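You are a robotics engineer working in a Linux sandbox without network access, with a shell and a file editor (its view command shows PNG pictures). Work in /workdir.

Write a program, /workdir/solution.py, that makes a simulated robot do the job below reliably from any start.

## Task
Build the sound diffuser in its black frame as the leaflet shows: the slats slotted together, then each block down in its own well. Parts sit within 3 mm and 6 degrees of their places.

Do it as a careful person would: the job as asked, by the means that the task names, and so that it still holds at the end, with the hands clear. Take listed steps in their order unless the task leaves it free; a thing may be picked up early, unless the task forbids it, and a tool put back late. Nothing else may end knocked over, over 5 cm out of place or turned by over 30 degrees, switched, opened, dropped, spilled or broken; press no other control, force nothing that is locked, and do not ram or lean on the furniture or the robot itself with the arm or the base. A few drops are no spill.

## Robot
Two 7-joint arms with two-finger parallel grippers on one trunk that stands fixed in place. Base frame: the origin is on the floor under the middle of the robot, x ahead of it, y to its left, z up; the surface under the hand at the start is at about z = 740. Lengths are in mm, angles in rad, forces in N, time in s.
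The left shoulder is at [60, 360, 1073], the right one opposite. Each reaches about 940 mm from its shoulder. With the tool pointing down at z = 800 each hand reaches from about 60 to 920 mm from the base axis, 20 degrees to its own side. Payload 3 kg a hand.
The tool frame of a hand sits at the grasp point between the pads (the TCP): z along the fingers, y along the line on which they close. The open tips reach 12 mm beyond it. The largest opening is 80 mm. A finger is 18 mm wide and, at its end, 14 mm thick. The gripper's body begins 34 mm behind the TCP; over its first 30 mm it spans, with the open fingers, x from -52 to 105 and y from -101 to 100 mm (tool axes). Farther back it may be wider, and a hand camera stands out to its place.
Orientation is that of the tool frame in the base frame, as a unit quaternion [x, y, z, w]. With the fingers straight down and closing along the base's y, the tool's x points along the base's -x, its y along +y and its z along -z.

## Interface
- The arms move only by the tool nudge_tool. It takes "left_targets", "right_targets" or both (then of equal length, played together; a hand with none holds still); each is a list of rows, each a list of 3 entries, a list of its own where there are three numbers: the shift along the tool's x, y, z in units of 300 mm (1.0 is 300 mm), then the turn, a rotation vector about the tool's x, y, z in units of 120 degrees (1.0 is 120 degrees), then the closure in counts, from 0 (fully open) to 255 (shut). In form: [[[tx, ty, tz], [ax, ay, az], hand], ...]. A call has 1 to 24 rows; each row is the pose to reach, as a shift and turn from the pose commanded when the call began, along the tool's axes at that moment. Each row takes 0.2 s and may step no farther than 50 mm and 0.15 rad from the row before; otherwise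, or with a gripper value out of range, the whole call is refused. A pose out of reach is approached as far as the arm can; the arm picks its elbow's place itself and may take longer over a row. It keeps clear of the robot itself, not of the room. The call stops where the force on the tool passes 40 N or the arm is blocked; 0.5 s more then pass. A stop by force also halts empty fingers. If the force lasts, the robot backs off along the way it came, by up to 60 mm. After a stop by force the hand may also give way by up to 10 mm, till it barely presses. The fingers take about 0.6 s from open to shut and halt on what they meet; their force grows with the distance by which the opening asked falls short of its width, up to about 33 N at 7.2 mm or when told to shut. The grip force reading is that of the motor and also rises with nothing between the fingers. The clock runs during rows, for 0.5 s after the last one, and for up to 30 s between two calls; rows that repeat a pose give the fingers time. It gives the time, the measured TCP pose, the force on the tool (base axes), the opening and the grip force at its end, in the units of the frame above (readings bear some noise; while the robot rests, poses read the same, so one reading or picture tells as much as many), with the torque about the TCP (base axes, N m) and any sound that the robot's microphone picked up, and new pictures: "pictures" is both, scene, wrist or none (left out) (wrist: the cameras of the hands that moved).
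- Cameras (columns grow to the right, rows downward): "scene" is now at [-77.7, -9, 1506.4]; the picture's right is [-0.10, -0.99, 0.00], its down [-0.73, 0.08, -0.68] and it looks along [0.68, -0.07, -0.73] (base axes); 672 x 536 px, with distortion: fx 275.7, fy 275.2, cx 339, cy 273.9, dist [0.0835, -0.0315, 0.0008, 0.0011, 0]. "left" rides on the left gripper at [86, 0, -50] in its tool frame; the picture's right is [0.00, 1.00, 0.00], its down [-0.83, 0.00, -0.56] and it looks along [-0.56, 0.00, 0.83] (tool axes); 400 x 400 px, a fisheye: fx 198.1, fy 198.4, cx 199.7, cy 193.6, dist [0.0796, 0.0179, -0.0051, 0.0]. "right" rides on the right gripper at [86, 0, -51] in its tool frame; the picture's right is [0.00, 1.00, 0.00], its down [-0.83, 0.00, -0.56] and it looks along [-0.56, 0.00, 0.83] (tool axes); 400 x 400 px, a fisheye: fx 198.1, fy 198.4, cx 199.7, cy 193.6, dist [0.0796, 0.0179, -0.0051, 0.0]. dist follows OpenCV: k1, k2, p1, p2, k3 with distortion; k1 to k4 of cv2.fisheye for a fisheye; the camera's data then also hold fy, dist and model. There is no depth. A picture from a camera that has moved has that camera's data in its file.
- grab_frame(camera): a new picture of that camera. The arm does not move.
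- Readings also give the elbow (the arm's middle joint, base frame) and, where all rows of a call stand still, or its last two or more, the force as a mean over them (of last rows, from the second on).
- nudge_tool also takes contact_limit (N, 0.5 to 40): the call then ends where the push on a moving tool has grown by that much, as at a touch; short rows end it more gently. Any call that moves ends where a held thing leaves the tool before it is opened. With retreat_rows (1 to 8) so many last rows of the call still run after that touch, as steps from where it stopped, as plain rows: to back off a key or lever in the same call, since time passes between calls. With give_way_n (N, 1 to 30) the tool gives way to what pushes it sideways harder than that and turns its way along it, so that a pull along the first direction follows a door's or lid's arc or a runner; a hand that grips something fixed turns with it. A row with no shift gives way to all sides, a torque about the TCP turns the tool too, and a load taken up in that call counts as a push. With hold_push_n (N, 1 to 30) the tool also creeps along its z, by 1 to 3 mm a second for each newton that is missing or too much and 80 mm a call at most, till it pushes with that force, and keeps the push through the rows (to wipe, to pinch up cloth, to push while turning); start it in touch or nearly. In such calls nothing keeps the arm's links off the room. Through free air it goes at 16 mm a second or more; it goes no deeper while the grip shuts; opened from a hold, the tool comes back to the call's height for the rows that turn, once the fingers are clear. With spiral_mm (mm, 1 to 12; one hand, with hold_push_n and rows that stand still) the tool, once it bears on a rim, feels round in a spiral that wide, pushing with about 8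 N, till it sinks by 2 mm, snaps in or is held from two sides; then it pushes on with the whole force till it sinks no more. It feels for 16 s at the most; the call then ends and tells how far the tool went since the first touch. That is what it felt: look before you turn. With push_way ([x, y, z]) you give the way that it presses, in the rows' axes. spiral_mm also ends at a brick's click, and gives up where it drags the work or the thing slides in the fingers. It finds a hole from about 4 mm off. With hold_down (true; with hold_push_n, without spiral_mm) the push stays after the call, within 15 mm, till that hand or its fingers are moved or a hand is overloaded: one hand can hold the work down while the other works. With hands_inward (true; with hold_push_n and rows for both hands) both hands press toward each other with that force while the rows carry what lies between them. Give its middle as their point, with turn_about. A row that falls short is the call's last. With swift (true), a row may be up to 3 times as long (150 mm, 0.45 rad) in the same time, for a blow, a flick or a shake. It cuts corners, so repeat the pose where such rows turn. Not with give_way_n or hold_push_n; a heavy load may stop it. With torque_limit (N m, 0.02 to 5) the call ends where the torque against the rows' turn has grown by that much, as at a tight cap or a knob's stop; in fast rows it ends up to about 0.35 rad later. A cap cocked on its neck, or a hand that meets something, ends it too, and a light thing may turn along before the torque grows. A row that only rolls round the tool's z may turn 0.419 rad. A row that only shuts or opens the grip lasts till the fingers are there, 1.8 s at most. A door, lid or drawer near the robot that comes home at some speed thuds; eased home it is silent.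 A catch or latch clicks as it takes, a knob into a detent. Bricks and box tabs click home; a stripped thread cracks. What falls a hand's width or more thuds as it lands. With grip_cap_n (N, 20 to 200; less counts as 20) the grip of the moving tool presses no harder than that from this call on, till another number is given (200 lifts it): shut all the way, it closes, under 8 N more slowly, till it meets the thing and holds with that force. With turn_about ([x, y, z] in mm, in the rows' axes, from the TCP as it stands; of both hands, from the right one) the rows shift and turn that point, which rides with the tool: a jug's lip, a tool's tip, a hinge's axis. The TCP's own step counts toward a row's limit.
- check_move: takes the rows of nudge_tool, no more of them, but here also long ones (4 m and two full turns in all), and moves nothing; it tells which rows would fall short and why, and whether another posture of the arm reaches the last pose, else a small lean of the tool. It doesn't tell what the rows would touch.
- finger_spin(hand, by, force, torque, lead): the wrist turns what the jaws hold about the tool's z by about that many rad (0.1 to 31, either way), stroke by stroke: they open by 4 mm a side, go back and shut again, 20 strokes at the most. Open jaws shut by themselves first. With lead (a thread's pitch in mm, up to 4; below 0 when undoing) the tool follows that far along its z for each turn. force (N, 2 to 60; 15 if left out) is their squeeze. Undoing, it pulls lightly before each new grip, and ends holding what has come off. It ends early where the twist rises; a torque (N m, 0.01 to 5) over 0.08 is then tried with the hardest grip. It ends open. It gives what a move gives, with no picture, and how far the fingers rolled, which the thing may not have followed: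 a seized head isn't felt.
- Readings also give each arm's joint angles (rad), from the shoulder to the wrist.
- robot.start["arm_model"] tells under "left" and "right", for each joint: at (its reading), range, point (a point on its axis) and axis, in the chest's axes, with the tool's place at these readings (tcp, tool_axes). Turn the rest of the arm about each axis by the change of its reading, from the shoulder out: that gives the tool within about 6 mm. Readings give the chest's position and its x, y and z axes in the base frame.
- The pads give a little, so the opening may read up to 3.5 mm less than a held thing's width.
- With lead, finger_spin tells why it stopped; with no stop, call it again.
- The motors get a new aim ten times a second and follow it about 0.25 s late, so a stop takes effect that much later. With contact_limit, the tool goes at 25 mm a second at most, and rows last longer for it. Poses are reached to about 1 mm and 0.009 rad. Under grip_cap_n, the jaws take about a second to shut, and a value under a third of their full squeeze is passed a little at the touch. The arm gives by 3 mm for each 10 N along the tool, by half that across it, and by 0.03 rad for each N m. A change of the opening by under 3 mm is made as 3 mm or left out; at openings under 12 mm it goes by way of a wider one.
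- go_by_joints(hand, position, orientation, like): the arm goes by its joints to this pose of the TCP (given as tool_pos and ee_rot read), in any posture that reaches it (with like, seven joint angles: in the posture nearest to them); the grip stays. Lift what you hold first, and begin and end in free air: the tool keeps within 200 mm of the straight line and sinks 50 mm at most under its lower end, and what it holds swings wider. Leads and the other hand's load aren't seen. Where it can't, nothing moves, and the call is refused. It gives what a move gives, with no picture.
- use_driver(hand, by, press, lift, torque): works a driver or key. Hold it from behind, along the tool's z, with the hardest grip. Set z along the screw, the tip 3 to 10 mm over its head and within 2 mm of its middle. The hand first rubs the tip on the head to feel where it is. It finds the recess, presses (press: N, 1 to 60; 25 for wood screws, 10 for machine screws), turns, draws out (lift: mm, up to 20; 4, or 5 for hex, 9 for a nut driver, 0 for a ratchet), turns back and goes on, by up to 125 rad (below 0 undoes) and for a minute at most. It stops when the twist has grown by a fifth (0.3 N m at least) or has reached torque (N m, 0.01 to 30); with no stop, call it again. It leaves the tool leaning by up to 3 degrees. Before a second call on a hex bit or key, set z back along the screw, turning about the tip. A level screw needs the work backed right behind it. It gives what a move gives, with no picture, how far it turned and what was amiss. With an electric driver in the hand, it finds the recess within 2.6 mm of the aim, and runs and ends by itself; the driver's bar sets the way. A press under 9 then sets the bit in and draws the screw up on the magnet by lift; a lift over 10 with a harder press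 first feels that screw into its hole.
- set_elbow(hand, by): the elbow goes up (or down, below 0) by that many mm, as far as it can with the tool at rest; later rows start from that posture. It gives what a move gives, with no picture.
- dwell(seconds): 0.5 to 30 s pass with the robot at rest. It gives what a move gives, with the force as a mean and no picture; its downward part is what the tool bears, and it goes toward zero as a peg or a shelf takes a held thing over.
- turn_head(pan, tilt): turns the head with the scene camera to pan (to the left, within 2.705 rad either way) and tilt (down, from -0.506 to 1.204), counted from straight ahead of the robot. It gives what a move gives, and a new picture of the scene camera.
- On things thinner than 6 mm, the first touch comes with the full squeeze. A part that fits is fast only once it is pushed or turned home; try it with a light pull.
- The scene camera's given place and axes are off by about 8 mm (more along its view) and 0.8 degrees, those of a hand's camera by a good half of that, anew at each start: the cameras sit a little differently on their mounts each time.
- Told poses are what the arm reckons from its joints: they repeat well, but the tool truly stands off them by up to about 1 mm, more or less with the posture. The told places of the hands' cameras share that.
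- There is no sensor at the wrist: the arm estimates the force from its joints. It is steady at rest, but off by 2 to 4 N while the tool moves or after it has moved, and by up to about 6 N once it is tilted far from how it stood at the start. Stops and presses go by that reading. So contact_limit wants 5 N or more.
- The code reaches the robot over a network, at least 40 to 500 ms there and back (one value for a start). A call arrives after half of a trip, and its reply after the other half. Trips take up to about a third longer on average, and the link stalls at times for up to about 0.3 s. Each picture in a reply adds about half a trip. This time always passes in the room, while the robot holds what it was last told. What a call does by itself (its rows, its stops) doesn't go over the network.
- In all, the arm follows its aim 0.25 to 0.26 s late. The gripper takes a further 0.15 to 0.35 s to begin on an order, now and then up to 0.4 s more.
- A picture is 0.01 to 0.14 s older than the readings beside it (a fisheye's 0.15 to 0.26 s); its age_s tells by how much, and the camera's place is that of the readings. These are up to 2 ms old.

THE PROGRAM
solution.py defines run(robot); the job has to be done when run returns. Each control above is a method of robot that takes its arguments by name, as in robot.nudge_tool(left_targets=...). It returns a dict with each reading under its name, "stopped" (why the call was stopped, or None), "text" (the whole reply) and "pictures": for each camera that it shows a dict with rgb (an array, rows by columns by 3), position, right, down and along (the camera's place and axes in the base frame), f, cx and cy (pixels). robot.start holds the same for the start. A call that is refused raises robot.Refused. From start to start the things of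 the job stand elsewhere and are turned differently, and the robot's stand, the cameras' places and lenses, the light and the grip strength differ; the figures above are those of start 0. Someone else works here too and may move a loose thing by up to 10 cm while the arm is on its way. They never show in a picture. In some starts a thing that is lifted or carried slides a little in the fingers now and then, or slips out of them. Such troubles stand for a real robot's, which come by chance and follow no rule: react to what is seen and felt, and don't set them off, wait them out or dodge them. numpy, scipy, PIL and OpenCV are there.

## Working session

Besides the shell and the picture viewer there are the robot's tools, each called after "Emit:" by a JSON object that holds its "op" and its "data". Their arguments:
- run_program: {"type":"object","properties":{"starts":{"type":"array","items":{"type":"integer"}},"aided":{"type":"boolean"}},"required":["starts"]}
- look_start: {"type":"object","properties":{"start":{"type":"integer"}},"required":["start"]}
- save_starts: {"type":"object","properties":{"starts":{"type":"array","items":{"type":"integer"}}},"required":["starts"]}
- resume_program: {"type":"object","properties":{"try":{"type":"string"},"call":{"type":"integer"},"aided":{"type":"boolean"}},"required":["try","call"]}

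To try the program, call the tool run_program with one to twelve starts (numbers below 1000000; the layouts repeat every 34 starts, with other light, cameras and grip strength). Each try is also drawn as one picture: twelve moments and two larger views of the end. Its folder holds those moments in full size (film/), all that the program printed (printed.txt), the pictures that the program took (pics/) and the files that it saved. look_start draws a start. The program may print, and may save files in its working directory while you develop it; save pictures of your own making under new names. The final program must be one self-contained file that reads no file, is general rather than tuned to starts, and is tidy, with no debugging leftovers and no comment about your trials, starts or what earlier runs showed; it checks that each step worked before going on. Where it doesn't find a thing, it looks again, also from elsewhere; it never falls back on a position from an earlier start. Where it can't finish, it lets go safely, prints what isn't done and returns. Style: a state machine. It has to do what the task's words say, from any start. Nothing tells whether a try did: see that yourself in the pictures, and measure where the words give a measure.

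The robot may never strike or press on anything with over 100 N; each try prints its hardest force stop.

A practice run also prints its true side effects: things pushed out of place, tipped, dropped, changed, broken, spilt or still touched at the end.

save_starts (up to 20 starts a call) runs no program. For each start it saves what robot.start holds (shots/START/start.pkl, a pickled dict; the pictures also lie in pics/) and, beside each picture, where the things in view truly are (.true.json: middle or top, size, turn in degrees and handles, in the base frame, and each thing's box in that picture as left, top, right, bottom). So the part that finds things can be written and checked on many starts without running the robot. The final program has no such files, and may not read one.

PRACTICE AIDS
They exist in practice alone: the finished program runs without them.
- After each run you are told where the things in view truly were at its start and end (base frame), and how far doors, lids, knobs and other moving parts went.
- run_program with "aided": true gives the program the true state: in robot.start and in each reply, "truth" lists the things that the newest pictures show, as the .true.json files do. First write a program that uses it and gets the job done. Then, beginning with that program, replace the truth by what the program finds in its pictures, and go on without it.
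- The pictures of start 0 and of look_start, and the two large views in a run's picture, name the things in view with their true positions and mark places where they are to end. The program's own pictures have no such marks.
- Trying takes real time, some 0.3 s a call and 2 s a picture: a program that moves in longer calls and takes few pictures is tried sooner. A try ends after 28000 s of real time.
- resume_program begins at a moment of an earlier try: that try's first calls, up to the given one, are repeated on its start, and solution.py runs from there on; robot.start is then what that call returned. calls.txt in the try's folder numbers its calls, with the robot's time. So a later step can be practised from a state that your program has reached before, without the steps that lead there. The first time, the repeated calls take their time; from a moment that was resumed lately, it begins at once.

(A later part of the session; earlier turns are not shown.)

```bash
cd /workdir && sed -n 480,900p solution.py
```

```text
    def errors(self):
        pixel = self.view.project(carry(self.body.pose, self.points))
        return ((pixel - self.targets) * self.across).sum(1)

    def agreeing(self):
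        """Which samples have a real edge where the model says? The table's grain is none along a slat."""
        faintest = np.where(self.body.is_slat & ~self.crosswise, 0.32, 0.2)
        return (self.strengths > faintest) & (np.abs(self.errors()) < np.maximum(1.0, 0.6 * self.scale))


def fit(views, bodies, others, place, spreads, reaches):
    """Move things by place(x) until the bodies' edges lie on those of the views.

    spreads are the standard deviations of x beforehand, and reaches the distances in pixels within
    which edges are sought, round by round. Gives the last matches.
    """
    spreads = np.asarray(spreads, float)
    x = np.zeros(len(spreads))                      # in units of the spreads
    for reach in reaches:
        place(x * spreads)
        matches = [Matches(view, body, others, reach) for view in views for body in bodies]
        weights = np.concatenate([m.weights for m in matches])

        def errors(at):
            place(at * spreads)
            return np.concatenate([m.errors() for m in matches])

        error = errors(x)
        slopes = np.array([(errors(x + 0.01 * e) - error) / 0.01 for e in np.eye(len(x))]).T
        change = np.zeros(len(x))
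        for tolerance in np.geomspace(reach, max(reach / 5, 0.5), 6):
            trust = weights / (1 + ((error + slopes @ change) / tolerance) ** 2) ** 2
            known = slopes.T @ (slopes * trust[:, None]) + np.eye(len(x))
            change = -np.linalg.solve(known, slopes.T @ (trust * error) + x)
        x += change
    place(x * spreads)
    return matches


def support(matches):
    """The share of the edge samples that the pictures bear out."""
    votes, agreeing = np.hstack([(m.votes, m.agreeing()) for m in matches])
    return votes @ agreeing / (votes.sum() + 5)


def crosswise_support(matches):
    """The same for ends and slots, which tell a slat from any other long edge."""
    votes, agreeing = np.hstack([(m.votes * m.crosswise, m.agreeing()) for m in matches])
    return (votes @ agreeing + 6) / (votes.sum() + 6)


def adjust(views, bodies, others, spreads, reaches, axes=None):
    """Fit bodies that move as one, along and about the given axes. Gives the matches."""
    axes = shift(*bodies[0].pose[:3, 3]) if axes is None else axes
    in_axes = [inverse(axes) @ body.pose for body in bodies]

    def place(x):
        moved = axes @ step(x)
        for body, pose in zip(bodies, in_axes):
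            body.pose = moved @ pose

    return fit(views, bodies, others, place, spreads, reaches)


def nearest(views, body):
    """Up to three views that show the body best."""
    nearness = [sample(view.clear, view.project(body.corners)).mean() / distance(body.pose, view.pose)
                for view in views]
    return [views[i] for i in np.argsort(nearness)[::-1][:3] if nearness[i] >= 0.55 * max(nearness)]


def coverage(views, body, others):
    """The share of the body's visible faces that shows its colour, and the share that is visible."""
    point, normal = carry(body.pose, body.shape.faces[0]), body.shape.faces[1] @ body.pose[:3, :3].T
    coloured = seen = facing = 1e-9
    for view in views:
        weights = np.maximum((unit(view.pose[:3, 3] - point) * normal).sum(1) - 0.15, 0)
        if body.shape.colour in SHADED:
            weights *= np.maximum(normal[:, 2], 0.05)
        facing += weights.sum()
        weights *= view.sees(body, point, others)
        seen += weights.sum()
        coloured += weights @ sample(view.shares[body.shape.colour], view.project(point))
    return coloured / seen, seen / facing


# ---------------------------------------------------------------------------------------------
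# Finding things anywhere
# ---------------------------------------------------------------------------------------------

class Plan:
    """What the views show on a level plane, as square maps with x down the rows and y across."""
    CELL = 1.6

    def __init__(self, views, middle, radius, height):
        self.views, self.middle = views, np.asarray(middle, float)
        self.half = int(radius / self.CELL)
        ticks = np.arange(-self.half, self.half + 1) * self.CELL
        x, y = np.meshgrid(self.middle[0] + ticks, self.middle[1] + ticks, indexing="ij")
        points = np.stack([x, y, np.full_like(x, height)], -1)
        self.pixels = [view.project(points) for view in views]
        self.weights = []
        for view, pixels in zip(views, self.pixels):
            steepness = np.maximum(unit(view.pose[:3, 3] - points)[..., 2], 0)
            self.weights.append(sample(view.clear, pixels) * steepness.astype(np.float32) ** 4)
        self.total = sum(self.weights) + 0.005

    def _mean(self, maps):
        return sum(m * w for m, w in zip(maps, self.weights)) / self.total

    def share(self, colour):
        return self._mean(sample(v.shares[colour], p) for v, p in zip(self.views, self.pixels))

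    def edges(self):
        """The edges' strength (0 to 1) times cosine and sine of twice their normal's angle."""
        cosines, sines = [], []
        for view, pixels in zip(self.views, self.pixels):
            image = cv2.GaussianBlur(log_colour(sample(view.rgb, pixels)), (0, 0), 0.7)
            dx, dy = np.gradient(image, self.CELL, axis=(0, 1))
            strength = (dx * dx + dy * dy).sum(2) + 0.02 ** 2
            cosines.append((dx * dx - dy * dy).sum(2) / strength)
            sines.append((2 * dx * dy).sum(2) / strength)
        return self._mean(cosines), self._mean(sines)

    def rectangles(self, colour, length, width, count):
        """The best rectangles of this size and colour, as score, x, y and yaw."""
        own, (cosine, sine) = self.share(colour), self.edges()
        rows, columns = max(round(length / self.CELL), 1), max(round(width / self.CELL), 1)
        period = np.pi / 2 if length == width else np.pi
        found = []
        for yaw in np.linspace(0, period, int(period * length / 5), endpoint=False):
            matrix = cv2.getRotationMatrix2D((self.half, self.half), np.degrees(yaw), 1)

            def turned(image):
                return cv2.warpAffine(image.astype(np.float32), matrix, image.shape,
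                                      flags=cv2.INTER_LINEAR | cv2.WARP_INVERSE_MAP)

            def weaker(image, dx, dy):
                return np.minimum(*[cv2.warpAffine(image, np.float32([[1, 0, s * dy], [0, 1, s * dx]]), image.shape)
                                    for s in (-0.5 / self.CELL, 0.5 / self.CELL)])

            edge = turned(cosine * np.cos(2 * yaw) + sine * np.sin(2 * yaw))
            ends = weaker(cv2.blur(edge, (columns | 1, 1)), length, 0)
            sides = weaker(cv2.blur(-edge, (1, rows | 1)), 0, width)
            end_share = max(width / (length + width), 0.15)
            score = (np.maximum(end_share * ends + (1 - end_share) * sides, 0)
                     * cv2.blur(turned(own), (max(columns - 2, 1) | 1, (rows - 2) | 1)))
            for row, column in np.argwhere((score == cv2.dilate(score, np.ones((7, 7)))) & (score > 0.12)):
                offset = turn(z=yaw)[:2, :2] @ [row - self.half, column - self.half] * self.CELL
                found.append((float(score[row, column]), *(self.middle + offset), yaw))
        best = []
        for one in sorted(found, reverse=True):
            spots = [turn(z=-yaw)[:2, :2] @ [one[1] - x, one[2] - y] for _, x, y, yaw in best]
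            if all(abs(a) > 0.4 * length or abs(b) > max(0.4 * width, 6) for a, b in spots):
                best.append(one)
                if len(best) == count:
                    break
        return best


class Space:
    """What the views show at all heights: a grid that is near 1 where all of them see a colour."""
    CELL = 7.0

    def __init__(self, views, middle, colour, blocks):
        self.origin = np.array([middle[0] - 350, middle[1] - 700, TABLE])
        points = self.origin + self.CELL * np.moveaxis(np.indices((90, 200, 22)), 0, -1)
        coloured, total = 0, 0.1
        for view in views:
            depths = np.full_like(view.clear, 1e4)      # up to the known blocks, which hide what lies behind
            for block in sorted(blocks, key=lambda block: -distance(view.pose, block.pose)):
                outline = cv2.convexHull(view.project(block.corners).astype(np.int32))
                cv2.fillConvexPoly(depths, outline, distance(view.pose, block.pose) - 25)
            pixels, away = view.project(points), np.linalg.norm(points - view.pose[:3, 3], axis=-1)
            weight = sample(view.clear, pixels) * (away < sample(depths, pixels)) * np.minimum(250 / away, 1.5) ** 2
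            coloured, total = coloured + weight * sample(view.shares[colour], pixels), total + weight
        self.grid = (coloured / total) ** 3

    def slanted_poses(self, shape, count):
        """The poses in which the shape best fills the thickest patches, unless they are about level."""
        random, thickness = np.random.default_rng(0), ndimage.uniform_filter(self.grid, 5, mode="constant")
        peaks = np.argwhere((thickness == ndimage.maximum_filter(thickness, 9)) & (thickness > 0.25))
        inside = shape.edges[0][::5] * (1 - 6 / shape.size)
        for peak in sorted(peaks, key=lambda peak: -thickness[tuple(peak)])[:count]:
            best = np.append(self.origin + self.CELL * peak, np.zeros(3))
            for spread in np.geomspace(1, 0.1, 8):
                tried = random.normal(np.resize(best, (1500, 6)), np.repeat([10 * spread, spread ** 2], 3))
                points = tried[:, None, :3] + inside @ Rotation.from_rotvec(-tried[:, 3:]).as_matrix()
                filled = ndimage.map_coordinates(self.grid, (points - self.origin).T / self.CELL, order=1).mean(0)
                best = tried[np.argsort(-filled)[:15]]
            poses = [step(best[0]) @ turn(z=roll * DEGREE) for roll in (0, -30, 30) if filled.max() > 0.4]
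            yield from (pose for pose in poses if np.abs(pose[2, :3]).max() < np.cos(15 * DEGREE))

# ---------------------------------------------------------------------------------------------
# The arms
# ---------------------------------------------------------------------------------------------

class Dropped(Exception):
    """The held part has left the fingers."""


class Blocked(Exception):
    """The arm has not got where it was sent."""


class OutOfReach(Blocked):
    """Its own joints have kept it from getting there."""


class Arm:
    """One arm with its hand and camera. aim is the tool's commanded pose, and pose its measured one."""
    UPPER_ARM, FOREARM, WRIST_OFFSET, HAND = 326.5, 392.5, 88.0, 207.0      # from the shoulder to the TCP
    YAW_RANGE = 145 * DEGREE
    ROWS = 22

    def __init__(self, robot, name):
        self.robot, self.name, self.camera = robot, name, Camera()
        self.side = 1 if name == "left" else -1
        self.shoulder = np.add(robot.start["chest position"], robot.start["arm_model"][name]["point"][0])
        self.home = shift(400, 440 * self.side, 1020) @ DOWN
        self._read(robot.start)
        self.aim, self.opening = self.pose, 80.0
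        self.posture = robot.start[f"{name}_joint angles"]

    def _read(self, reply):
        self.reply = reply
        self.pose = shift(*reply[f"{self.name}_tool_pos"])
        self.pose[:3, :3] = Rotation.from_quat(reply[f"{self.name}_ee_rot"]).as_matrix()
        self.width = reply[f"{self.name}_gripper_width"]

    def _wrist(self, pose):
        """The way from the shoulder to the wrist."""
        return pose[:3, 3] - self.HAND * pose[:3, 2] - self.shoulder

    def _easiest_yaw(self, pose):
        x, y, _ = self._wrist(pose)
        return np.arctan2(y, x) - self.side * np.pi / 4

    def _split(self, pose):
        """Position, yaw (as the wrist has to wind to it) and lean of a tool pose."""
        upright = pose @ DOWN
        yaw = np.arctan2(upright[1, 0] - upright[0, 1], upright[0, 0] + upright[1, 1])
        yaw += 2 * np.pi * np.round((self._easiest_yaw(pose) - yaw) / (2 * np.pi))
        return np.array([*pose[:3, 3], yaw, *rotation_vector(turn(z=-yaw) @ upright)[:2]])

    def spare_reach(self, pose):
        """By how many mm the arm could stretch farther; below 0 for a pose that it cannot take."""
        way, fingers = self._wrist(pose), pose[:3, 2]
        outward, (x, y) = np.hypot(*way[:2]), unit(way[:2])
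        span = np.hypot(way @ fingers, np.linalg.norm(np.cross(way, fingers)) - self.WRIST_OFFSET)
        cosine = (self.FOREARM ** 2 + span ** 2 - self.UPPER_ARM ** 2) / (2 * self.FOREARM * span)
        forearm = np.arctan2(outward, -way[2]) - np.arccos(min(cosine, 1)) - 13 * DEGREE
        # The wrist locks when it comes straight. So the fingers point lower than the forearm, or aside.
        bend = forearm - np.arctan2(fingers @ [x, y, 0], -fingers[2]) + abs(fingers @ [-y, x, 0]) / 2
        winding = abs(self._split(pose)[3] - self._easiest_yaw(pose))
        from_other_hand = np.hypot(*(pose[:2, 3] - self.home[:2, 3] * (1, -1)))
        return min(self.UPPER_ARM + self.FOREARM - span, outward - 260, from_other_hand - 270,
                   3 * bend / DEGREE + 20, 2 * (self.YAW_RANGE - winding) / DEGREE + 12)

    def winding(self, start, end):
        """How far the wrist has to turn from start to end."""
        return abs(self._split(end)[3] - self._split(start)[3])

    def between(self, start, end, row=45.0, row_turn=0.13):
        """The poses that lead from start to end, the end included."""
        a, b = self._split(start), self._split(end)
        count = int(max(distance(start, end) / row, (abs(b[3] - a[3]) + np.hypot(*(b - a)[4:])) / row_turn)) + 1
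        return [shift(*v[:3]) @ turn(z=v[3]) @ turn(*v[4:]) @ DOWN for v in np.linspace(a, b, count + 1)[1:]]

    def _rows(self, poses):
        rows, rotation = [], np.zeros(3)
        for pose in poses:
            way = inverse(self.aim) @ pose
            short = rotation_vector(way)
            rotation = min((short, short - 2 * np.pi * unit(short)), key=lambda r: np.linalg.norm(r - rotation))
            rows.append([(way[:3, 3] / 300).tolist(), (rotation / (120 * DEGREE)).tolist(),
                         round(255 * (1 - float(self.opening) / 80))])
        return {f"{self.name}_targets": rows}

    def can_pass(self, waypoints):
        """Does the robot itself find these poses in reach, one after the other?"""
        poses = [pose for start, end in zip((self.aim, *waypoints), waypoints)
                 for pose in self.between(start, end, row=400, row_turn=1.0)]
        try:
            return "fall short" not in self.robot.check_move(**self._rows(poses[-24:]))["text"]
        except self.robot.Refused:
            return False

    def _play(self, poses, **options):
        """One call. Tells whether its contact limit has ended it."""
        self._read(self.robot.nudge_tool(**self._rows(poses), **options))
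        stopped = self.reply["stopped"]
        if not stopped:
            self.aim = poses[-1]
            return False
        if "as much as was asked" in stopped:
            line = [pose for start, end in zip((self.aim, *poses), poses)
                    for pose in self.between(start, end, row=0.3, row_turn=0.003)]
            self.aim = min(line, key=lambda pose: distance(pose, self.pose) + 100 * angle(pose, self.pose))
            return True
        self.aim = self.pose
        if "left the tool" in stopped:
            self._read(self.robot.nudge_tool(**self._rows([self.aim] * 6)))
            if self.width < 2.5:
                raise Dropped("the part has slipped from the fingers")
            raise Blocked("the part has turned between the fingers")
        raise Blocked(f"the {self.name} arm was {stopped}")

    def _make_good(self, **options):
        """In free air the readings tell whether the reckoned aim still holds, since rows are relative."""
        target, error = self.aim, inverse(self.aim) @ self.pose
        if distance(target, self.pose) < 2.5 and angle(target, self.pose) < 0.02:
            self.aim = target @ step(0.25 * np.append(error[:3, 3], rotation_vector(error)))
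            return
        self.aim = self.pose
        self._play(self.between(self.aim, target)[:self.ROWS - 3] + [target] * 3, **options)
        if distance(target, self.pose) > 4 or angle(target, self.pose) > 0.05:
            self.aim = self.pose
            raise OutOfReach(f"the {self.name} arm falls short")

    def follow(self, poses, touch=None, picture=False):
        """Move through these rows. Tells whether a push of touch newtons has ended the move."""
        for first in range(0, len(poses), self.ROWS):
            batch, options = poses[first:first + self.ROWS], {"contact_limit": touch} if touch else {}
            if picture and first + self.ROWS >= len(poses):
                options["pictures"] = "wrist"
            length = distance(self.aim, batch[-1])
            if self._play(batch, **options):
                return True
            if not touch and length > 15:
                self._make_good(**options)
        return False

    def move(self, *waypoints, row=45.0, touch=None, picture=False):
        """Move straight from waypoint to waypoint, and come to rest before a picture."""
        poses = []
        for start, end in zip((self.aim, *waypoints), waypoints):
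            poses += poses[-1:] + self.between(start, end, row)
        return self.follow(poses + poses[-1:] * (3 if picture else 0), touch, picture)

    @property
    def elbow_drift(self):
        """How far the elbow has swung out of the upright plane through shoulder and wrist."""
        x, y = unit(self._wrist(self.pose)[:2])
        return abs((self.reply[f"{self.name}_elbow"] - self.shoulder) @ [-y, x, 0])

    def go_home(self):
        """Park beside the work, with the elbow up again. An arm that has wound itself up backs out first."""
        for tool in (self.home, self.aim):
            with suppress(OutOfReach):
                self.move(tool)
            with suppress(self.robot.Refused):
                if self.elbow_drift > 60 or distance(self.aim, self.home) > 30:
                    self._read(self.robot.go_by_joints(hand=self.name, position=self.home[:3, 3].tolist(),
                                                       orientation=[0.0, 1.0, 0.0, 0.0], like=self.posture))
                    self.aim = self.pose
                return
        raise Blocked(f"the {self.name} arm finds no way home")

    def set_opening(self, opening):
        self.opening = opening
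        self.follow([self.aim] * 2)

    def view(self):
        """What the camera shows now."""
        pictures = self.reply.get("pictures") or self.robot.grab_frame(camera=self.name)["pictures"]
        return View(pictures[self.name], self.camera, self.pose, self.width)


# ---------------------------------------------------------------------------------------------
# What is known of the table
# ---------------------------------------------------------------------------------------------

class Bench:
    """The frame with its seats, the leaflet behind it, and the parts that are still loose."""
    FRAME_SEEN, PART_SEEN = 0.45, 0.4           # the least marks at which a fit counts
    NUDGED = (4, 4, 1, 0.003, 0.003, 0.05)      # how far a loose part may be from where it is thought
    # How far a held part may have slid down in the fingers, and swung between them.
    SLIPS = ((0, 0), (6, 0), (12, 0), (0, 0.07), (0, -0.07), (0, 0.15), (0, -0.15), (6, 0.3), (6, -0.3),
             (-8, 0), (-16, 0))

    def __init__(self):
        self.frame = self.leaflet = None
        self.seats, self.loose = make_seats(), []
        self.holders = []                       # the lugs between which the slats stand at first
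        self.views, self.guesses = [], []       # of the last survey

    @property
    def seated(self):
        return [seat.part for seat in self.seats if seat.part]

    @property
    def bodies(self):
        return [body for body in (self.frame, self.leaflet) if body] + self.seated + self.loose

    @property
    def open_seats(self):
        return [seat for seat in self.seats if not seat.part]

    @property
    def missing(self):
        return Counter(seat.kind for seat in self.open_seats) - Counter(part.kind for part in self.loose)

    def ceiling(self, held=None):
        """The height above which nothing is in the way."""
        tops = [part.corners[:, 2].max() for part in self.seated + self.loose if part is not held]
        return max([TABLE + TRAY + SHAPES["brown block"].size[2]] + tops) + 20

    def set_frame(self, pose):
        self.frame = self.frame or Body("frame", pose)
        self.frame.pose = pose
        for seat in self.seats:
            if seat.part:
                seat.part.pose = pose @ seat.pose

    def track_frame(self, views, play=3.0, reaches=(5, 3, 2)):
        """Fit the frame with all that sits in it, then with the slats alone. Gives the support."""
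        def spreads(mm):
            return [mm, mm, mm / 4, 0.002, 0.002, mm / 300]
```

```bash
cd /workdir && sed -n 900,1180p solution.py
```

```text
        before = level(self.frame.pose, TABLE)
        self.set_frame(before)
        found = support(adjust(views, [self.frame] + self.seated, self.bodies, spreads(play), reaches))
        if found > self.FRAME_SEEN:
            slats = [part for part in self.seated if part.is_slat]
            adjust(views, [self.frame] + slats, self.bodies, spreads(1.0), (2, 2))
        self.set_frame(self.frame.pose if found > self.FRAME_SEEN else before)
        return found

    def find_frame(self, views):
        """Seek the frame anywhere in the views. Its yellow tab tells the way round."""
        best, best_pose = self.FRAME_SEEN, self.frame and self.frame.pose
        plan = Plan(views, views[0].tool[:2, 3], 400, TABLE + RIM)
        for _, x, y, yaw in plan.rectangles("black", *SHAPES["frame"].size[1::-1], count=4):
            ways = [shift(x, y, TABLE) @ turn(z=yaw + side * np.pi / 2) for side in (-1, 1)]
            tab = [(across, along, RIM) for across in (-78, -74, -70) for along in (-15, 0, 15)]
            self.set_frame(max(ways, key=lambda way: 0.02 * way[0, 0] + np.mean(
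                [sample(view.shares["yellow"], view.project(carry(way, tab))) for view in views])))
            found = self.track_frame(views, play=20.0, reaches=(8, 5, 3, 2))
            if found > best:
                best, best_pose = found, self.frame.pose
        if best_pose is not None:
            self.set_frame(level(best_pose, TABLE))
        return best > self.FRAME_SEEN

    def locate_frame(self, views):
        """Find the frame where it was, or else anywhere."""
        views = nearest(views, self.frame)
        return self.track_frame(views) > self.FRAME_SEEN or self.find_frame(views)

    def calibrate(self, views):
        """Find how the views' camera sits on its mount, from what it shows of the frame."""
        camera, roughly, results = views[0].camera, level(self.frame.pose, TABLE), []
        outline = Body("outline", roughly)

        def place(x):
            camera.mount = mount @ step(x[:6])
            outline.pose = pose @ step([*x[6:8], 0, 0, 0, x[8]])
            self.set_frame(outline.pose)

        for offset in itertools.product((0, 5, -5), (0, 5, -5), (0, 10, -10, 20, -20)):
            mount, pose = shift(*offset), roughly
            # The bare outline comes first, as its edges cannot be mixed up, and the small tilt last.
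            for body, across, tilt, reaches in ((outline, 0.3, 1e-4, (24, 16, 10)), (outline, 1, 5e-4, (8, 5, 4)),
                                                (self.frame, 3, 0.007, (3, 3, 2, 2))):
                spreads = [across, across, 7, tilt, tilt, tilt, 15, 15, 0.03]
                found = support(fit(views, [body], [], place, spreads, reaches))
                mount, pose = camera.mount, self.frame.pose
            results.append((found, mount, pose))
            if found > 0.84:
                break
        found, mount, pose = max(results, key=lambda result: result[0])
        place(np.zeros(9))
        return found > 0.72

    def find_leaflet(self, views):
        """The leaflet leans back behind the frame. Its foot is where the table turns white."""
        x, y = np.meshgrid(np.arange(110.0, 420, 3), np.arange(-330.0, 331, 6), indexing="ij")
        points = carry(self.frame.pose, np.stack([x, y, np.zeros_like(x)], -1))
        white = np.mean([sample(view.shares["white"], view.project(points)) for view in views], 0) > 0.4
        rows = np.flatnonzero(white.sum(1) > 25)
        if len(rows):
            middle = y[0, white[rows[0]:rows[0] + 6].any(0)]
            foot = shift(x[rows[0], 0], (middle.min() + middle.max()) / 2)
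            self.leaflet = Body("leaflet", self.frame.pose @ foot @ turn(y=28 * DEGREE))

    # -- parts --

    def examine(self, views, part, spreads, reaches=(5, 3, 2)):
        """Fit a part to the views that show it best. Gives a mark of how well they bear it out."""
        views = nearest(views, part)
        matches = adjust(views, [part], self.bodies, spreads, reaches)
        edges = min(support(matches), crosswise_support(matches) if part.is_slat else 1)
        return edges * min(coverage(views, part, self.bodies)[0] / 0.6, 1)

    def has_gone(self, views, part):
        """Do the views plainly show something else where the part was?"""
        coloured, seen = coverage(views, part, self.bodies)
        return seen > 0.3 and coloured < 0.25

    def seat_error(self, seat, part):
        """How far the part's farthest corner is from its place."""
        corners = carry(self.frame.pose @ seat.pose, part.shape.corners)
        return min(np.linalg.norm(carry(pose, part.shape.corners) - corners, axis=1).max()
                   for pose in part.equal_poses())

    def find_grip(self, views, part, grip, again, caught):
        """How the held part lies in the fingers. The known grip has a head start, less once the part has caught.

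        Low over its seat a part is half hidden. So a slat's grip that is measured again changes
        only if the picture plainly speaks for that, and a block's not at all.
        """
        tool, best = views[0].tool, (0.35, grip)
        part.pose = tool @ inverse(grip)
        if again and not part.is_slat:
            return grip
        if again:
            found = support(adjust(views, [part], self.bodies, [0.5] * 3 + [0.004] * 3, (3, 2, 2), tool))
            best = found + 0.09, inverse(part.pose) @ tool
        for slide, swing in self.SLIPS:
            part.pose = shift(z=-slide) @ tool @ turn(y=swing) @ inverse(grip)
            spreads = [3, 1, 3, 0.005, 0.04, 0.005]
            found = support(adjust(views, [part], self.bodies, spreads, (10, 6, 3, 2, 2), tool))
            if found > best[0]:
                best = found + (0.03 if slide or swing or caught else 0.06), inverse(part.pose) @ tool
        part.pose = tool @ inverse(best[1])
        return best[1]

    def sits(self, seat, part):
        """A well leaves no room for more than a fit's own error: a part that has caught stands far higher."""
        return part.kind == seat.kind and self.seat_error(seat, part) < 6

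    def confirm(self, views, seat):
        """Do the views show the seat's part in its place? If not, the seat counts as open again."""
        part, mark = seat.part, self.examine(views, seat.part, [1, 1, 2, 0.01, 0.01, 0.01])
        if mark > 0.3 and self.sits(seat, part):
            self.occupy(seat, part)
        else:
            seat.part = None
        return seat.part is not None

    def occupy(self, seat, part):
        seat.part, part.pose = part, self.frame.pose @ seat.pose
        self.loose = [other for other in self.loose if other is not part]

    def _guesses(self, kind, anyhow):
        """Where parts of this kind may be: upright on the table, or anyhow and on anything."""
        middle, guesses = self.frame.pose[:2, 3], []
        places = [(middle + (-20, side * 340), 400, (0, TRAY)) for side in (-1, 1)]
        if anyhow:
            places += [(middle + (0, side * 300), 250, floors) for side in (-1, 1) for floors in ((10,), (RIM,))]
            places += [(middle, 220, floors) for floors in ((FLOOR,), (RIM,), (46,), (63,), (83,), (103,))]
        for (centre, radius, floors), rest in itertools.product(places, [UPRIGHT] + [lying(kind)] * anyhow):
            length, width, height = extent(kind, rest)
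            plan = Plan(self.views, centre, radius, TABLE + np.mean(floors) + height)
            found = plan.rectangles(SHAPES[kind].colour, length, width, self.missing[kind] + 3)
            flips = (0, np.pi) if kind.endswith("slat") and anyhow else (0,)        # the slots' side
            guesses += [Body(kind, shift(x, y, TABLE + floor + height / 2) @ turn(z=yaw) @ rest @ turn(x=flip))
                        for _, x, y, yaw in found for floor in floors for flip in flips]
        if anyhow:
            guesses += [Body(kind, self.frame.pose @ seat.pose) for seat in self.open_seats if seat.kind == kind]
        if anyhow and kind.endswith("block"):
            blocks = [part for part in self.seated + self.loose if not part.is_slat]
            space = Space(self.views, middle, SHAPES[kind].colour, blocks)
            guesses += [Body(kind, pose) for pose in space.slanted_poses(SHAPES[kind], self.missing[kind] + 2)]
        return guesses

    def _settle(self, part, may_lean):
        """Fit and mark a guess: as level, or, if that is plainly better, as leaning or a slot farther on."""
        def try_freely(pose, reach):
            rival = Body(part.kind, pose)
            reaches = [r for r in (16, 11, 7, 5, 3, 2, 2) if r <= reach]
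            mark = self.examine(self.views, rival, np.multiply(reach / 7, [6, 6, 6, 0.15, 0.15, 0.1]), reaches) - 0.05
            if part.is_slat and rival.pose[2, 3] < TABLE + 5.5:         # too low to lean on anything
                rival.pose = rival.pose @ turn(x=-lean(rival.pose))
            if mark > part.mark:
                part.pose, part.mark = rival.pose, mark

        guess = part.pose
        self.examine(self.views, part, [5, 5, 0.1, 0.001, 0.001, 0.1], (5, 3))
        part.mark = self.examine(self.views, part, [2, 2, 1, 0.002, 0.002, 0.02], (2, 2))
        if not may_lean or part.mark > 0.75:
            return
        try_freely(guess, 7)
        if part.is_slat:
            for pose in [part.pose @ shift(along) for along in (-PITCH, PITCH) if 0.45 < part.mark < 0.75]:
                try_freely(pose, 7)
        elif part.mark < 0.65 and self._is_new(part) and coverage(self.views, part, self.bodies)[0] > 0.5:
            for x, y in ((0.6, 0), (-0.6, 0), (0, 0.6), (0, -0.6)):
                try_freely(shift(z=8) @ guess @ turn(x, y), 16)

    def _is_new(self, part):
        """Is such a part missing, is there room for it, and is it more than a known one's outline?"""
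        eye = nearest(self.views, part)[0].pose[:3, 3]
        beyond = 2 * carry(part.pose, part.shape.corners / 2) - eye
        known = [(inverse(other.pose), other.shape.hull) for other in self.seated + self.loose
                 if other.shape.colour == part.shape.colour]
        overlap = -gaps(part.solids, np.concatenate([other.solids for other in self.bodies])).min()
        return (self.missing[part.kind] > 0 and overlap < (3 if part.is_slat else 7)
                and not any(crosses(carry(back, eye), carry(back, beyond), hull, 2.0).all() for back, hull in known))

    def _accept(self, guesses, least, may_lean):
        """Take over the guesses whose mark is high enough, the best first. Gives the others."""
        guesses = [part for part in guesses if self.missing[part.kind]]
        for part in guesses:
            self._settle(part, may_lean)
        # A long slat has a head start, since a stretch of it passes for a short one.
        for part in sorted(guesses, key=lambda part: -part.mark - 0.1 * (part.kind == "long slat")):
            if part.mark > least and self._is_new(part):
                self.loose.append(part)
        for seat, part in itertools.product(self.open_seats, self.loose):
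            if self.sits(seat, part):
                self.occupy(seat, part)
        return [part for part in guesses if part.mark > 0.3 and self._is_new(part)]

    def find_parts(self, anyhow):
        """Keep the parts that are still there, and seek the others, tall ones first as they hide others.

        Only parts that plainly stand upright are taken over. The rest remain guesses, led by the
        known parts that show badly.
        """
        faint = [part for part in self.loose if self.examine(self.views, part, self.NUDGED) < 0.55]
        self.loose = [part for part in self.loose if part not in faint]
        kinds = sorted(self.missing, key=lambda kind: (-SHAPES[kind].size[2], -SHAPES[kind].size[0]))
        guesses = {kind: self._guesses(kind, anyhow) for kind in kinds}
        for least, kind in itertools.product([1] if anyhow else [0.75, 0.68, 0.62], kinds):
            guesses[kind] = self._accept(guesses[kind], least, anyhow)
        self.guesses = [part for part in faint if self._is_new(part) and not self.has_gone(self.views, part)]
        self.guesses += sorted((part for kind in kinds for part in guesses[kind]), key=lambda part: -part.mark)

    def judge_guess(self):
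        """Decide on the first guess and its rivals at the same spot, now that there are close views."""
        first = self.guesses[0]
        rivals = [part for part in self.guesses if part.shape.colour == first.shape.colour
                  and np.linalg.norm((part.pose - first.pose)[:2, 3]) < (25 if part.kind == first.kind else 60)]
        self._accept(rivals, 0.58, may_lean=True)
        self.guesses = [part for part in self.guesses if part not in rivals and self._is_new(part)]

    def free_spots(self, part, rest):
        """Poses on the bare table, well apart. The first have most room, and are far from the table's edge."""
        length, width, height = extent(part.kind, rest)
        plan = Plan(self.views, self.frame.pose[:2, 3] - (200, 0), 620, TABLE)
        wood, window = plan.share("wood"), (int(90 / plan.CELL), int((length + 60) / plan.CELL))
        outline = cv2.convexHull(np.argwhere(cv2.blur(wood, (15, 15)) > 0.8)[:, ::-1].astype(np.int32))
        inland = plan.CELL * cv2.distanceTransform(cv2.fillConvexPoly(np.zeros(wood.shape, np.uint8), outline, 1),
                                                   cv2.DIST_L2, 3)
        others = np.concatenate([body.solids for body in self.bodies if body is not part])
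        spots, chosen = [], []
        for yaw in (0,) if length == width else (0, np.pi / 2):
            bare = cv2.blur(wood, window[::-1] if yaw else window, borderType=cv2.BORDER_CONSTANT)
            for row, column in itertools.product(range(0, len(bare), 25), repeat=2):
                x, y = plan.middle + (np.array([row, column]) - plan.half) * plan.CELL
                if bare[row, column] > 0.85 and 370 < x < self.frame.pose[0, 3] + 100:
                    pose = shift(x, y, TABLE + height / 2) @ turn(z=yaw) @ rest
                    room = gaps(solids(pose, part.shape.hull), others).min()
                    if room > 40:
                        way = distance(pose, part.pose) + distance(pose, self.frame.pose)
                        spots.append((min(room, 110) + min(inland[row, column], 180) - 0.1 * way, pose))
        for _, pose in sorted(spots, key=lambda spot: -spot[0]):
            if all(distance(pose, other) + 100 * angle(pose, other) > 70 for other in chosen):
                chosen.append(pose)
        return chosen


# ---------------------------------------------------------------------------------------------
# Planning
# ---------------------------------------------------------------------------------------------

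@dataclass(eq=False)
class Move:
    """A part's way from start to goal in one hand. grip is the tool's pose in the part's axes."""
    cost: float
    arm: Arm
    part: Body
    grip: np.ndarray
    start: np.ndarray
    opening: float
    blockers: list
    goal: np.ndarray = None
    seat: Seat = None
    onward: "Move" = None           # the other hand takes the part over at the goal
    slant: float = 0.0              # the jaws meet the part askew, rolled by this angle

    @property
    def width(self):
        return gripped_width(self.part, self.grip)

    @property
    def take(self):
        return rolled(self.part, self.start, self.slant) @ self.grip

    @property
    def put(self):
        return landed(self.part, self.start, self.goal, self.grip) @ self.grip

    def room_from(self, body):
        """How far the hand stays from a body at both ends of the move."""
        return min(gaps(hand(tool, self.opening), body.solids).min() for tool in (self.take, self.put))
```

```bash
cd /workdir && grep -n "class Job" solution.py && sed -n '/^class State/,/def fetch/p' solution.py | head -260
```

```text
5:machine (class Job) then brings one part after the other to its place and checks it there.
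1487:class Job:
class State(Enum):
    FIND_FRAME = auto()     # look for the frame
    CALIBRATE = auto()      # calibrate both hand cameras on it
    SURVEY = auto()         # look for the loose parts
    LOOK_CLOSER = auto()    # make sure of a part that has fallen or shows badly
    PLAN = auto()           # choose the next move
    APPROACH = auto()       # go over the part and see that it is still there
    GRASP = auto()
    CARRY = auto()          # bring it over its goal and see how it lies in the fingers
    HAND_OVER = auto()      # pass a slat that lay flat to the other hand
    ALIGN = auto()          # measure part and frame again, just over the seat
    INSERT = auto()
    BACK_OUT = auto()       # draw back a part that has caught on an edge
    SET_DOWN = auto()       # put the part on the table
    RELEASE = auto()
    TIP_OVER = auto()       # lay a slat flat that may stand on its head
    CHECK = auto()          # see that the part is where it was meant to go
    INSPECT = auto()        # look the finished diffuser over
    RECOVER = auto()        # get clear after something has gone wrong
    FINISH = auto()
    DONE = auto()


class Job:
    """The state machine. Each state is the method of its name, which returns the next state."""
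    MOST_TROUBLES, MOST_MOVES = 30, 80
    # Where the cameras look for parts, from the frame's middle toward each arm's side: x, y, yaw.
    ROUNDS = (((-200, 260, 0), (-20, 340, 0), (90, 250, 0)),
              ((-30, 40, 0), (-230, 90, -60), (-40, 210, -90), (90, 110, -30), (30, 420, 50), (-200, 470, 50)))
    # Where a part that has caught on an edge is tried next, in its own axes.
    FEELING = np.array([(0, 0), (0, 0), (1, 0), (-1, 0), (0, 1), (0, -1), (1, -1), (-1, 1), (1, 1), (-1, -1)])

    def __init__(self, robot):
        self.robot = robot
        self.arms = [Arm(robot, "left"), Arm(robot, "right")]
        self.bench = Bench()
        self.planner = Planner(self.bench, self.arms, self.is_feasible)
        self.move = self.held = self.trouble_spot = None
        self.calibrated = self.putting_back = False
        self.troubles = self.moves = self.tries = self.round = 0

    def run(self):
        state = State.FIND_FRAME
        while state is not State.DONE:
            try:
                state = getattr(self, state.name.lower())()
            except Dropped as error:
                self.bench.loose = [part for part in self.bench.loose if part is not self.held]
                self.held = None
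                state = self.trouble(error)
            except (Blocked, self.robot.Refused) as error:
                state = self.trouble(error)
            except (ValueError, cv2.error) as error:
                state = self.trouble(f"the pictures give nothing to go by ({error})", weight=4)

    def trouble(self, what, weight=1):
        print(f"Trouble: {what}.")
        self.troubles += weight
        self.trouble_spot = self.move and self.move.arm.pose[:2, 3]
        return State.RECOVER if self.troubles <= self.MOST_TROUBLES + 3 else State.FINISH

    # -- getting about --

    def above(self, arm, tool):
        """The tool pose, lifted till the hand and its load clear everything."""
        load = (self.held, self.move.grip) if self.held and arm is self.move.arm else ()
        return raised(tool, self.bench.ceiling(self.held), *load)

    def rise(self, arm, picture=False):
        top = self.above(arm, arm.aim)
        if distance(top, arm.aim) > 1 or picture:
            arm.follow(arm.between(arm.aim, top, row=25) + [top] * 3 * picture, picture=picture)

    def park(self, arm):
        if distance(arm.aim, arm.home) > 30:
            with suppress(OutOfReach):
                self.rise(arm)
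            arm.go_home()

    def other(self, arm):
        return self.arms[arm is self.arms[0]]

    def travel(self, arm, tool, picture=False):
        """Move to a tool pose, or to the place above it, keeping above everything."""
        self.park(self.other(arm))
        self.rise(arm)
        poses = [self.above(arm, pose) for pose in arm.between(arm.aim, self.above(arm, tool), row=40)]
        arm.follow(poses + poses[-1:] * 3 * picture, picture=picture)

    def look(self, arm, x, y, height, yaw=0.0):
        """A view from over this point, or from as near as the arm gets. Yaw is toward the arm's side."""
        tool = shift(x, y, TABLE + height) @ turn(z=arm.side * yaw * DEGREE) @ DOWN
        for _ in range(40):
            if arm.spare_reach(tool) < 25:
                tool[:2, 3] += 10 * unit((arm.shoulder + (450, 0, 0) - tool[:3, 3])[:2])
        self.rise(arm)
        arm.opening = 80
        self.travel(arm, tool, picture=True)
        return arm.view()

    def look_closely(self, x, y):
        """Two low views of a spot, at right angles."""
        arm = self.nearer_arm(y)
        return [self.look(arm, x + 10, y, 170), self.look(arm, x, y - 10 * arm.side, 170, -90)]

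    def look_near_frame(self, arm, x, y, height, yaw=0.0):
        """As look, but from the frame's middle, and with y toward the arm's own side."""
        middle = self.bench.frame.pose[:2, 3]
        return self.look(arm, middle[0] + x, middle[1] + arm.side * y, height, yaw)

    def nearer_arm(self, y):
        return self.arms[0 if y > 0 else 1]

    # -- finding things --

    def find_frame(self):
        for arm in self.arms:
            self.park(arm)
        for (x, y), arm in itertools.product(((640, 0), (540, 120), (680, 260), (480, 350)), self.arms):
            if self.bench.find_frame([self.look(arm, x, arm.side * y, 280)]):
                return State.SURVEY if self.calibrated else State.CALIBRATE
        print("The frame is nowhere to be seen.")
        return State.FINISH

    def calibrate(self):
        for arm in self.arms:
            views = [self.look_near_frame(arm, *place) for place in
                     ((0, 90, 230, 0), (20, 10, 150, 0), (0, -30, 150, -90), (-20, 50, 160, 50))]
            if not self.bench.calibrate(views):
                return self.trouble(f"the {arm.name} camera does not show the frame as expected", weight=8)
        self.bench.find_leaflet(views[:2])
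        self.calibrated = True
        return State.SURVEY

    def survey(self):
        bench = self.bench
        if self.round == 0:
            bench.views = [] if self.trouble_spot is None else self.look_closely(*self.trouble_spot)
        for arm in sorted(self.arms, key=lambda arm: -distance(arm.aim, arm.home)):
            bench.views += [self.look_near_frame(arm, x, y, 250, yaw) for x, y, yaw in self.ROUNDS[self.round]]
        bench.locate_frame(bench.views)
        bench.find_parts(anyhow=self.moves + self.round > 0)
        self.round, self.tries = self.round + 1, 0
        return State.LOOK_CLOSER

    def look_closer(self):
        bench = self.bench
        if bench.guesses and self.tries < bench.missing.total() + 3:
            bench.views += self.look_closely(*bench.guesses[0].pose[:2, 3])
            missing = bench.missing.total()
            bench.judge_guess()
            self.tries += bench.missing.total() == missing
            return State.LOOK_CLOSER
        return State.SURVEY if bench.missing and self.round < len(self.ROUNDS) else State.PLAN

    # -- moving a part --

    def is_feasible(self, move):
        """Ask the robot whether the arm gets through a move, with the other arm out of its way."""
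        self.park(self.other(move.arm))
        over_take, over_put = (raised(tool, self.bench.ceiling(), move.part, move.grip)
                               for tool in (move.take, move.put))
        return (move.arm.can_pass([over_take, move.take, over_take, over_put, move.put])
                and (move.onward is None or self.is_feasible(move.onward)))

    def plan(self):
        if self.moves == 0:
            self.bench.holders = [Body("holder", part.pose) for part in self.bench.loose if part.is_slat]
        if not self.bench.open_seats:
            return State.INSPECT
        if self.troubles >= self.MOST_TROUBLES or self.moves >= self.MOST_MOVES:
            return State.FINISH
        self.move, self.tries, self.putting_back = self.planner.next_move(), 0, False
        if self.move is None:
            return self.trouble(f"no way is seen to place a {self.bench.open_seats[0].kind}", weight=8)
        self.moves += 1
        self.move.part.pose = self.move.start
        return State.APPROACH

    def approach(self):
        move, bench = self.move, self.bench
        move.arm.opening = move.opening
        self.travel(move.arm, move.take, picture=True)
        views = [move.arm.view()]
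        if bench.examine(views, move.part, bench.NUDGED) < bench.PART_SEEN:
            bench.loose.remove(move.part)
            return self.trouble(f"the {move.part.kind} is not where it was")
        if any(bench.has_gone(views, part) for part in bench.loose if distance(part.pose, move.start) < 220):
            return self.trouble("something has been moved")
        move.start = move.part.pose
        return State.GRASP

    def close_on(self, move):
        """Shut the fingers. Tells whether they hold something as wide as the part."""
        try:
            move.arm.set_opening(0)
        except (Blocked, Dropped):          # a slat may jolt the hand, or turn between the jaws
            move.arm.set_opening(0)
        if move.part.is_slat:
            return (3 if move.slant else move.width - 3.5) < move.arm.width < move.width + 1.5
        return -3.5 < move.arm.width - move.width < 1.5 + BLOCK * abs(move.slant)

    def grasp(self):
        move, arm = self.move, self.move.arm
        tool = move.take
        before = shift(*30 * (np.array([0, 0, 1]) - tool[2, 1] * tool[:3, 1])) @ tool
        arm.move(self.above(arm, before))
        # A flat slat is so low that the finger tips feel for what it lies on.
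        feel = 5 if move.part.is_slat and not move.part.is_upright else 0
        if (arm.move(before, shift(z=feel) @ tool, touch=7)
                or (feel and arm.move(shift(z=-feel) @ tool, row=0.8, touch=7))):
            arm.move(shift(z=arm.pose[2, 3] + 0.7 - arm.aim[2, 3]) @ arm.aim)
        stopped = arm.pose[2, 3] > tool[2, 3] + 7
        if stopped or not self.close_on(move):
            self.planner.failed.append(tool)
            self.bench.loose.remove(move.part)
            what = "met something near" if stopped else "missed"
            return self.trouble(f"the fingers have {what} the {move.part.kind}")
        self.held = move.part
        return State.CARRY

    def measure(self, again=False):
        """Fit the held part, and the frame if it is to go there, to the hand's present picture."""
        move, bench = self.move, self.bench
        views = [move.arm.view()]
        move.grip = bench.find_grip(views, self.held, move.grip, again, caught=self.tries > 0)
        if move.seat:
            if not bench.locate_frame(views):
                raise Blocked("the frame is not where it was")
            move.goal = bench.frame.pose @ move.seat.pose

    def carry(self):
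        move = self.move
        self.travel(move.arm, move.put, picture=True)
        if move.seat or move.onward or not self.held.is_slat:
            self.measure()
        return State.HAND_OVER if move.onward else State.ALIGN if move.seat else State.SET_DOWN

    def hand_over(self):
        giving, taking = self.move, self.move.onward
        giver, taker, tool = giving.arm, taking.arm, taking.take
        giver.move(giving.put)
        taker.opening = taking.opening
        taker.move(tool @ shift(z=-110), tool @ shift(z=-40))
        if taker.move(tool, touch=8) or not self.close_on(taking):
            taker.set_opening(taking.opening)
            taker.move(tool @ shift(z=-110))
            return self.trouble(f"the {taker.name} hand has missed the {self.held.kind}")
        self.move = taking
        giver.set_opening(giving.opening)
        giver.move(giver.aim @ shift(z=-70))
        for arm in (giver, taker):
            self.park(arm)
        return State.CARRY

    def align(self):
        move, arm = self.move, self.move.arm
        hover = shift(z=entry_height(self.held) + 6) @ move.put
        arm.move(shift(z=arm.aim[2, 3] - hover[2, 3]) @ hover)
        if arm.move(hover, touch=8):
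```

```bash
cd /workdir && rm -f tmp/t.png && python - <<'E'
import cv2, numpy as np, glob
fs=[f'runs/034_start164/pics/{n}.png' for n in ['003_left','007_right','010_left','011_left','013_left','014_left']]
ims=[cv2.resize(cv2.imread(f),(500,500)) for f in fs]
cv2.imwrite('tmp/t.png',np.vstack([np.hstack(ims[:3]),np.hstack(ims[3:])]))
E
```

```text
(no output)
```

View /workdir/tmp/t.png

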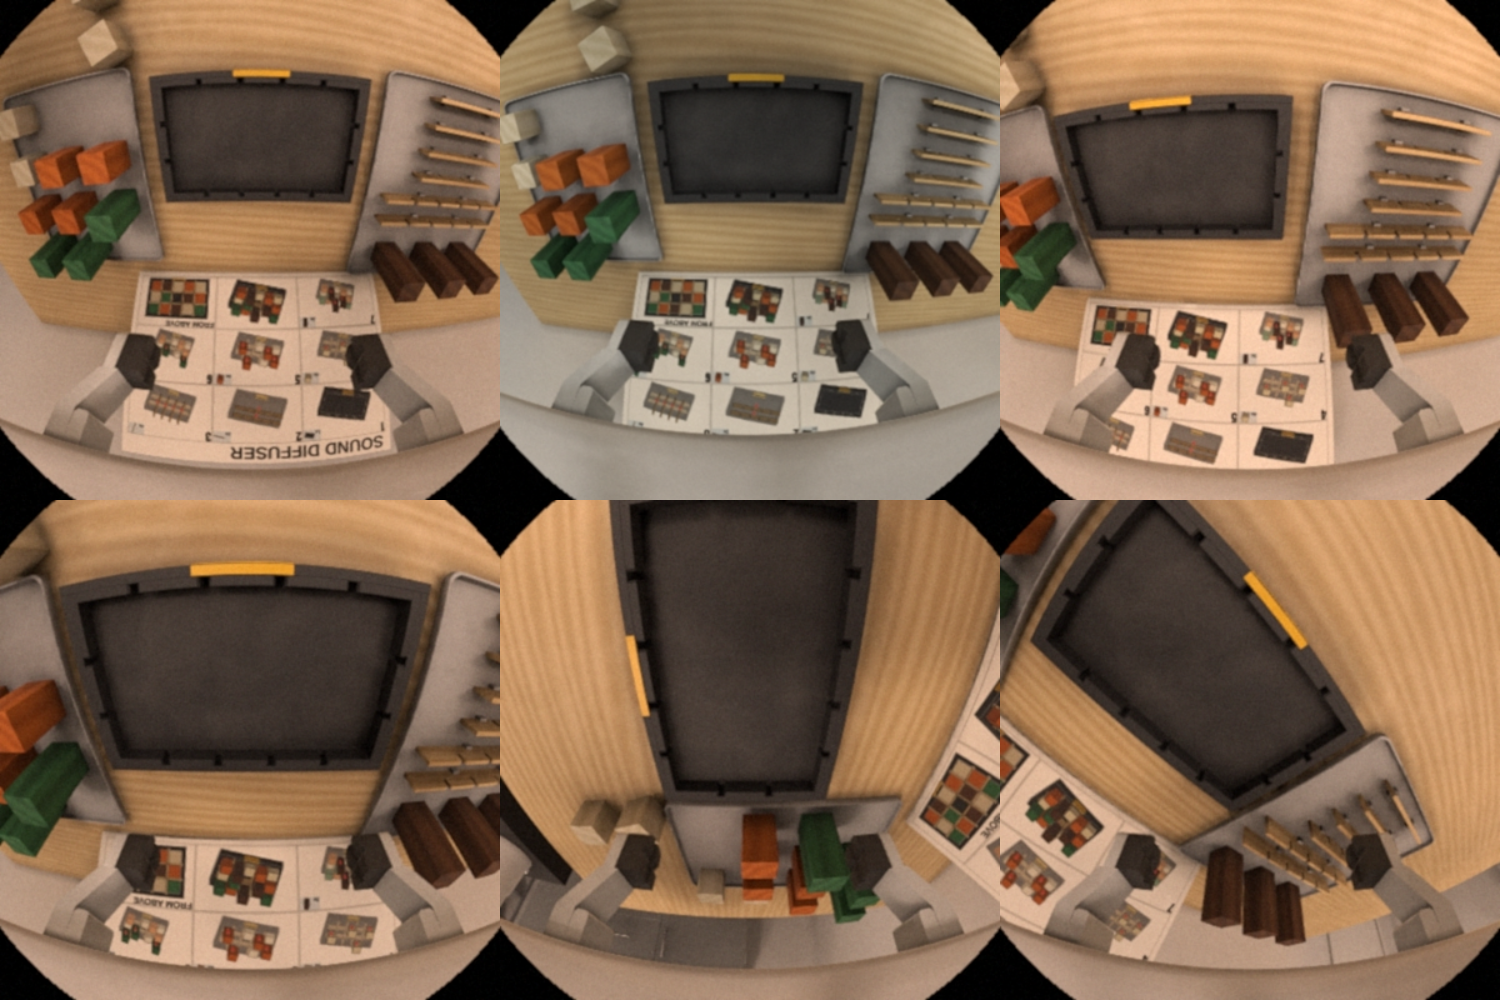

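```bash
cd /workdir && cat runs/034_start164/pics/003_left.json; echo; ls tmp/*.py | head -100; ls shots | wc -l; ls runs | wc -l; df -h . | tail -1
```

```text
{"position": [553.7, -1.1, 1070.9], "right": [0.0007, 1.0, 0.0003], "down": [0.8283, -0.0008, 0.5603], "along": [0.5603, -0.0001, -0.8283], "f": 198.1, "cx": 199.7, "cy": 193.6, "fy": 198.4, "dist": [0.0796, 0.0179, -0.0051, 0.0], "model": "fisheye", "age_s": 0.162}
tmp/S.py
tmp/S031.py
tmp/V1.py
tmp/V10.py
tmp/V2.py
tmp/V3.py
tmp/V4.py
tmp/V5.py
tmp/V6.py
tmp/V7.py
tmp/V8.py
tmp/V9.py
tmp/brief.py
tmp/cal.py
tmp/cal2.py
tmp/cal3.py
tmp/calls.py
tmp/cam.py
tmp/cfg.py
tmp/check_before.py
tmp/colstat.py
tmp/d_try.py
tmp/dbg.py
tmp/dev.py
tmp/e1.py
tmp/e2.py
tmp/e3.py
tmp/e4.py
tmp/e5.py
tmp/e6.py
tmp/e7.py
tmp/ed.py
tmp/fitdims.py
tmp/geo.py
tmp/gs.py
tmp/ins.py
tmp/lib0.py
tmp/pic.py
tmp/replay.py
tmp/sheet.py
tmp/slips.py
tmp/solution_031.py
tmp/t1.py
tmp/t10.py
tmp/t11.py
tmp/t12.py
tmp/t13.py
tmp/t14.py
tmp/t15.py
tmp/t16.py
tmp/t17.py
tmp/t18.py
tmp/t19.py
tmp/t2.py
tmp/t20.py
tmp/t21.py
tmp/t22.py
tmp/t23.py
tmp/t23b.py
tmp/t24.py
tmp/t25.py
tmp/t26.py
tmp/t27.py
tmp/t28.py
tmp/t3.py
tmp/t30.py
tmp/t31.py
tmp/t32.py
tmp/t33.py
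tmp/t34.py
tmp/t35.py
tmp/t36.py
tmp/t36b.py
tmp/t37.py
tmp/t38.py
tmp/t39.py
tmp/t4.py
tmp/t40.py
tmp/t41.py
tmp/t42.py
tmp/t43.py
tmp/t44.py
tmp/t45.py
tmp/t46.py
tmp/t47.py
tmp/t48.py
tmp/t5.py
tmp/t50.py
tmp/t51.py
tmp/t51b.py
tmp/t52.py
tmp/t53.py
tmp/t54.py
tmp/t55.py
tmp/t56.py
tmp/t57.py
tmp/t58.py
tmp/t59.py
tmp/t6.py
tmp/t7.py
34
147
/dev/vda        252G  5.9G   76G   8% /
```

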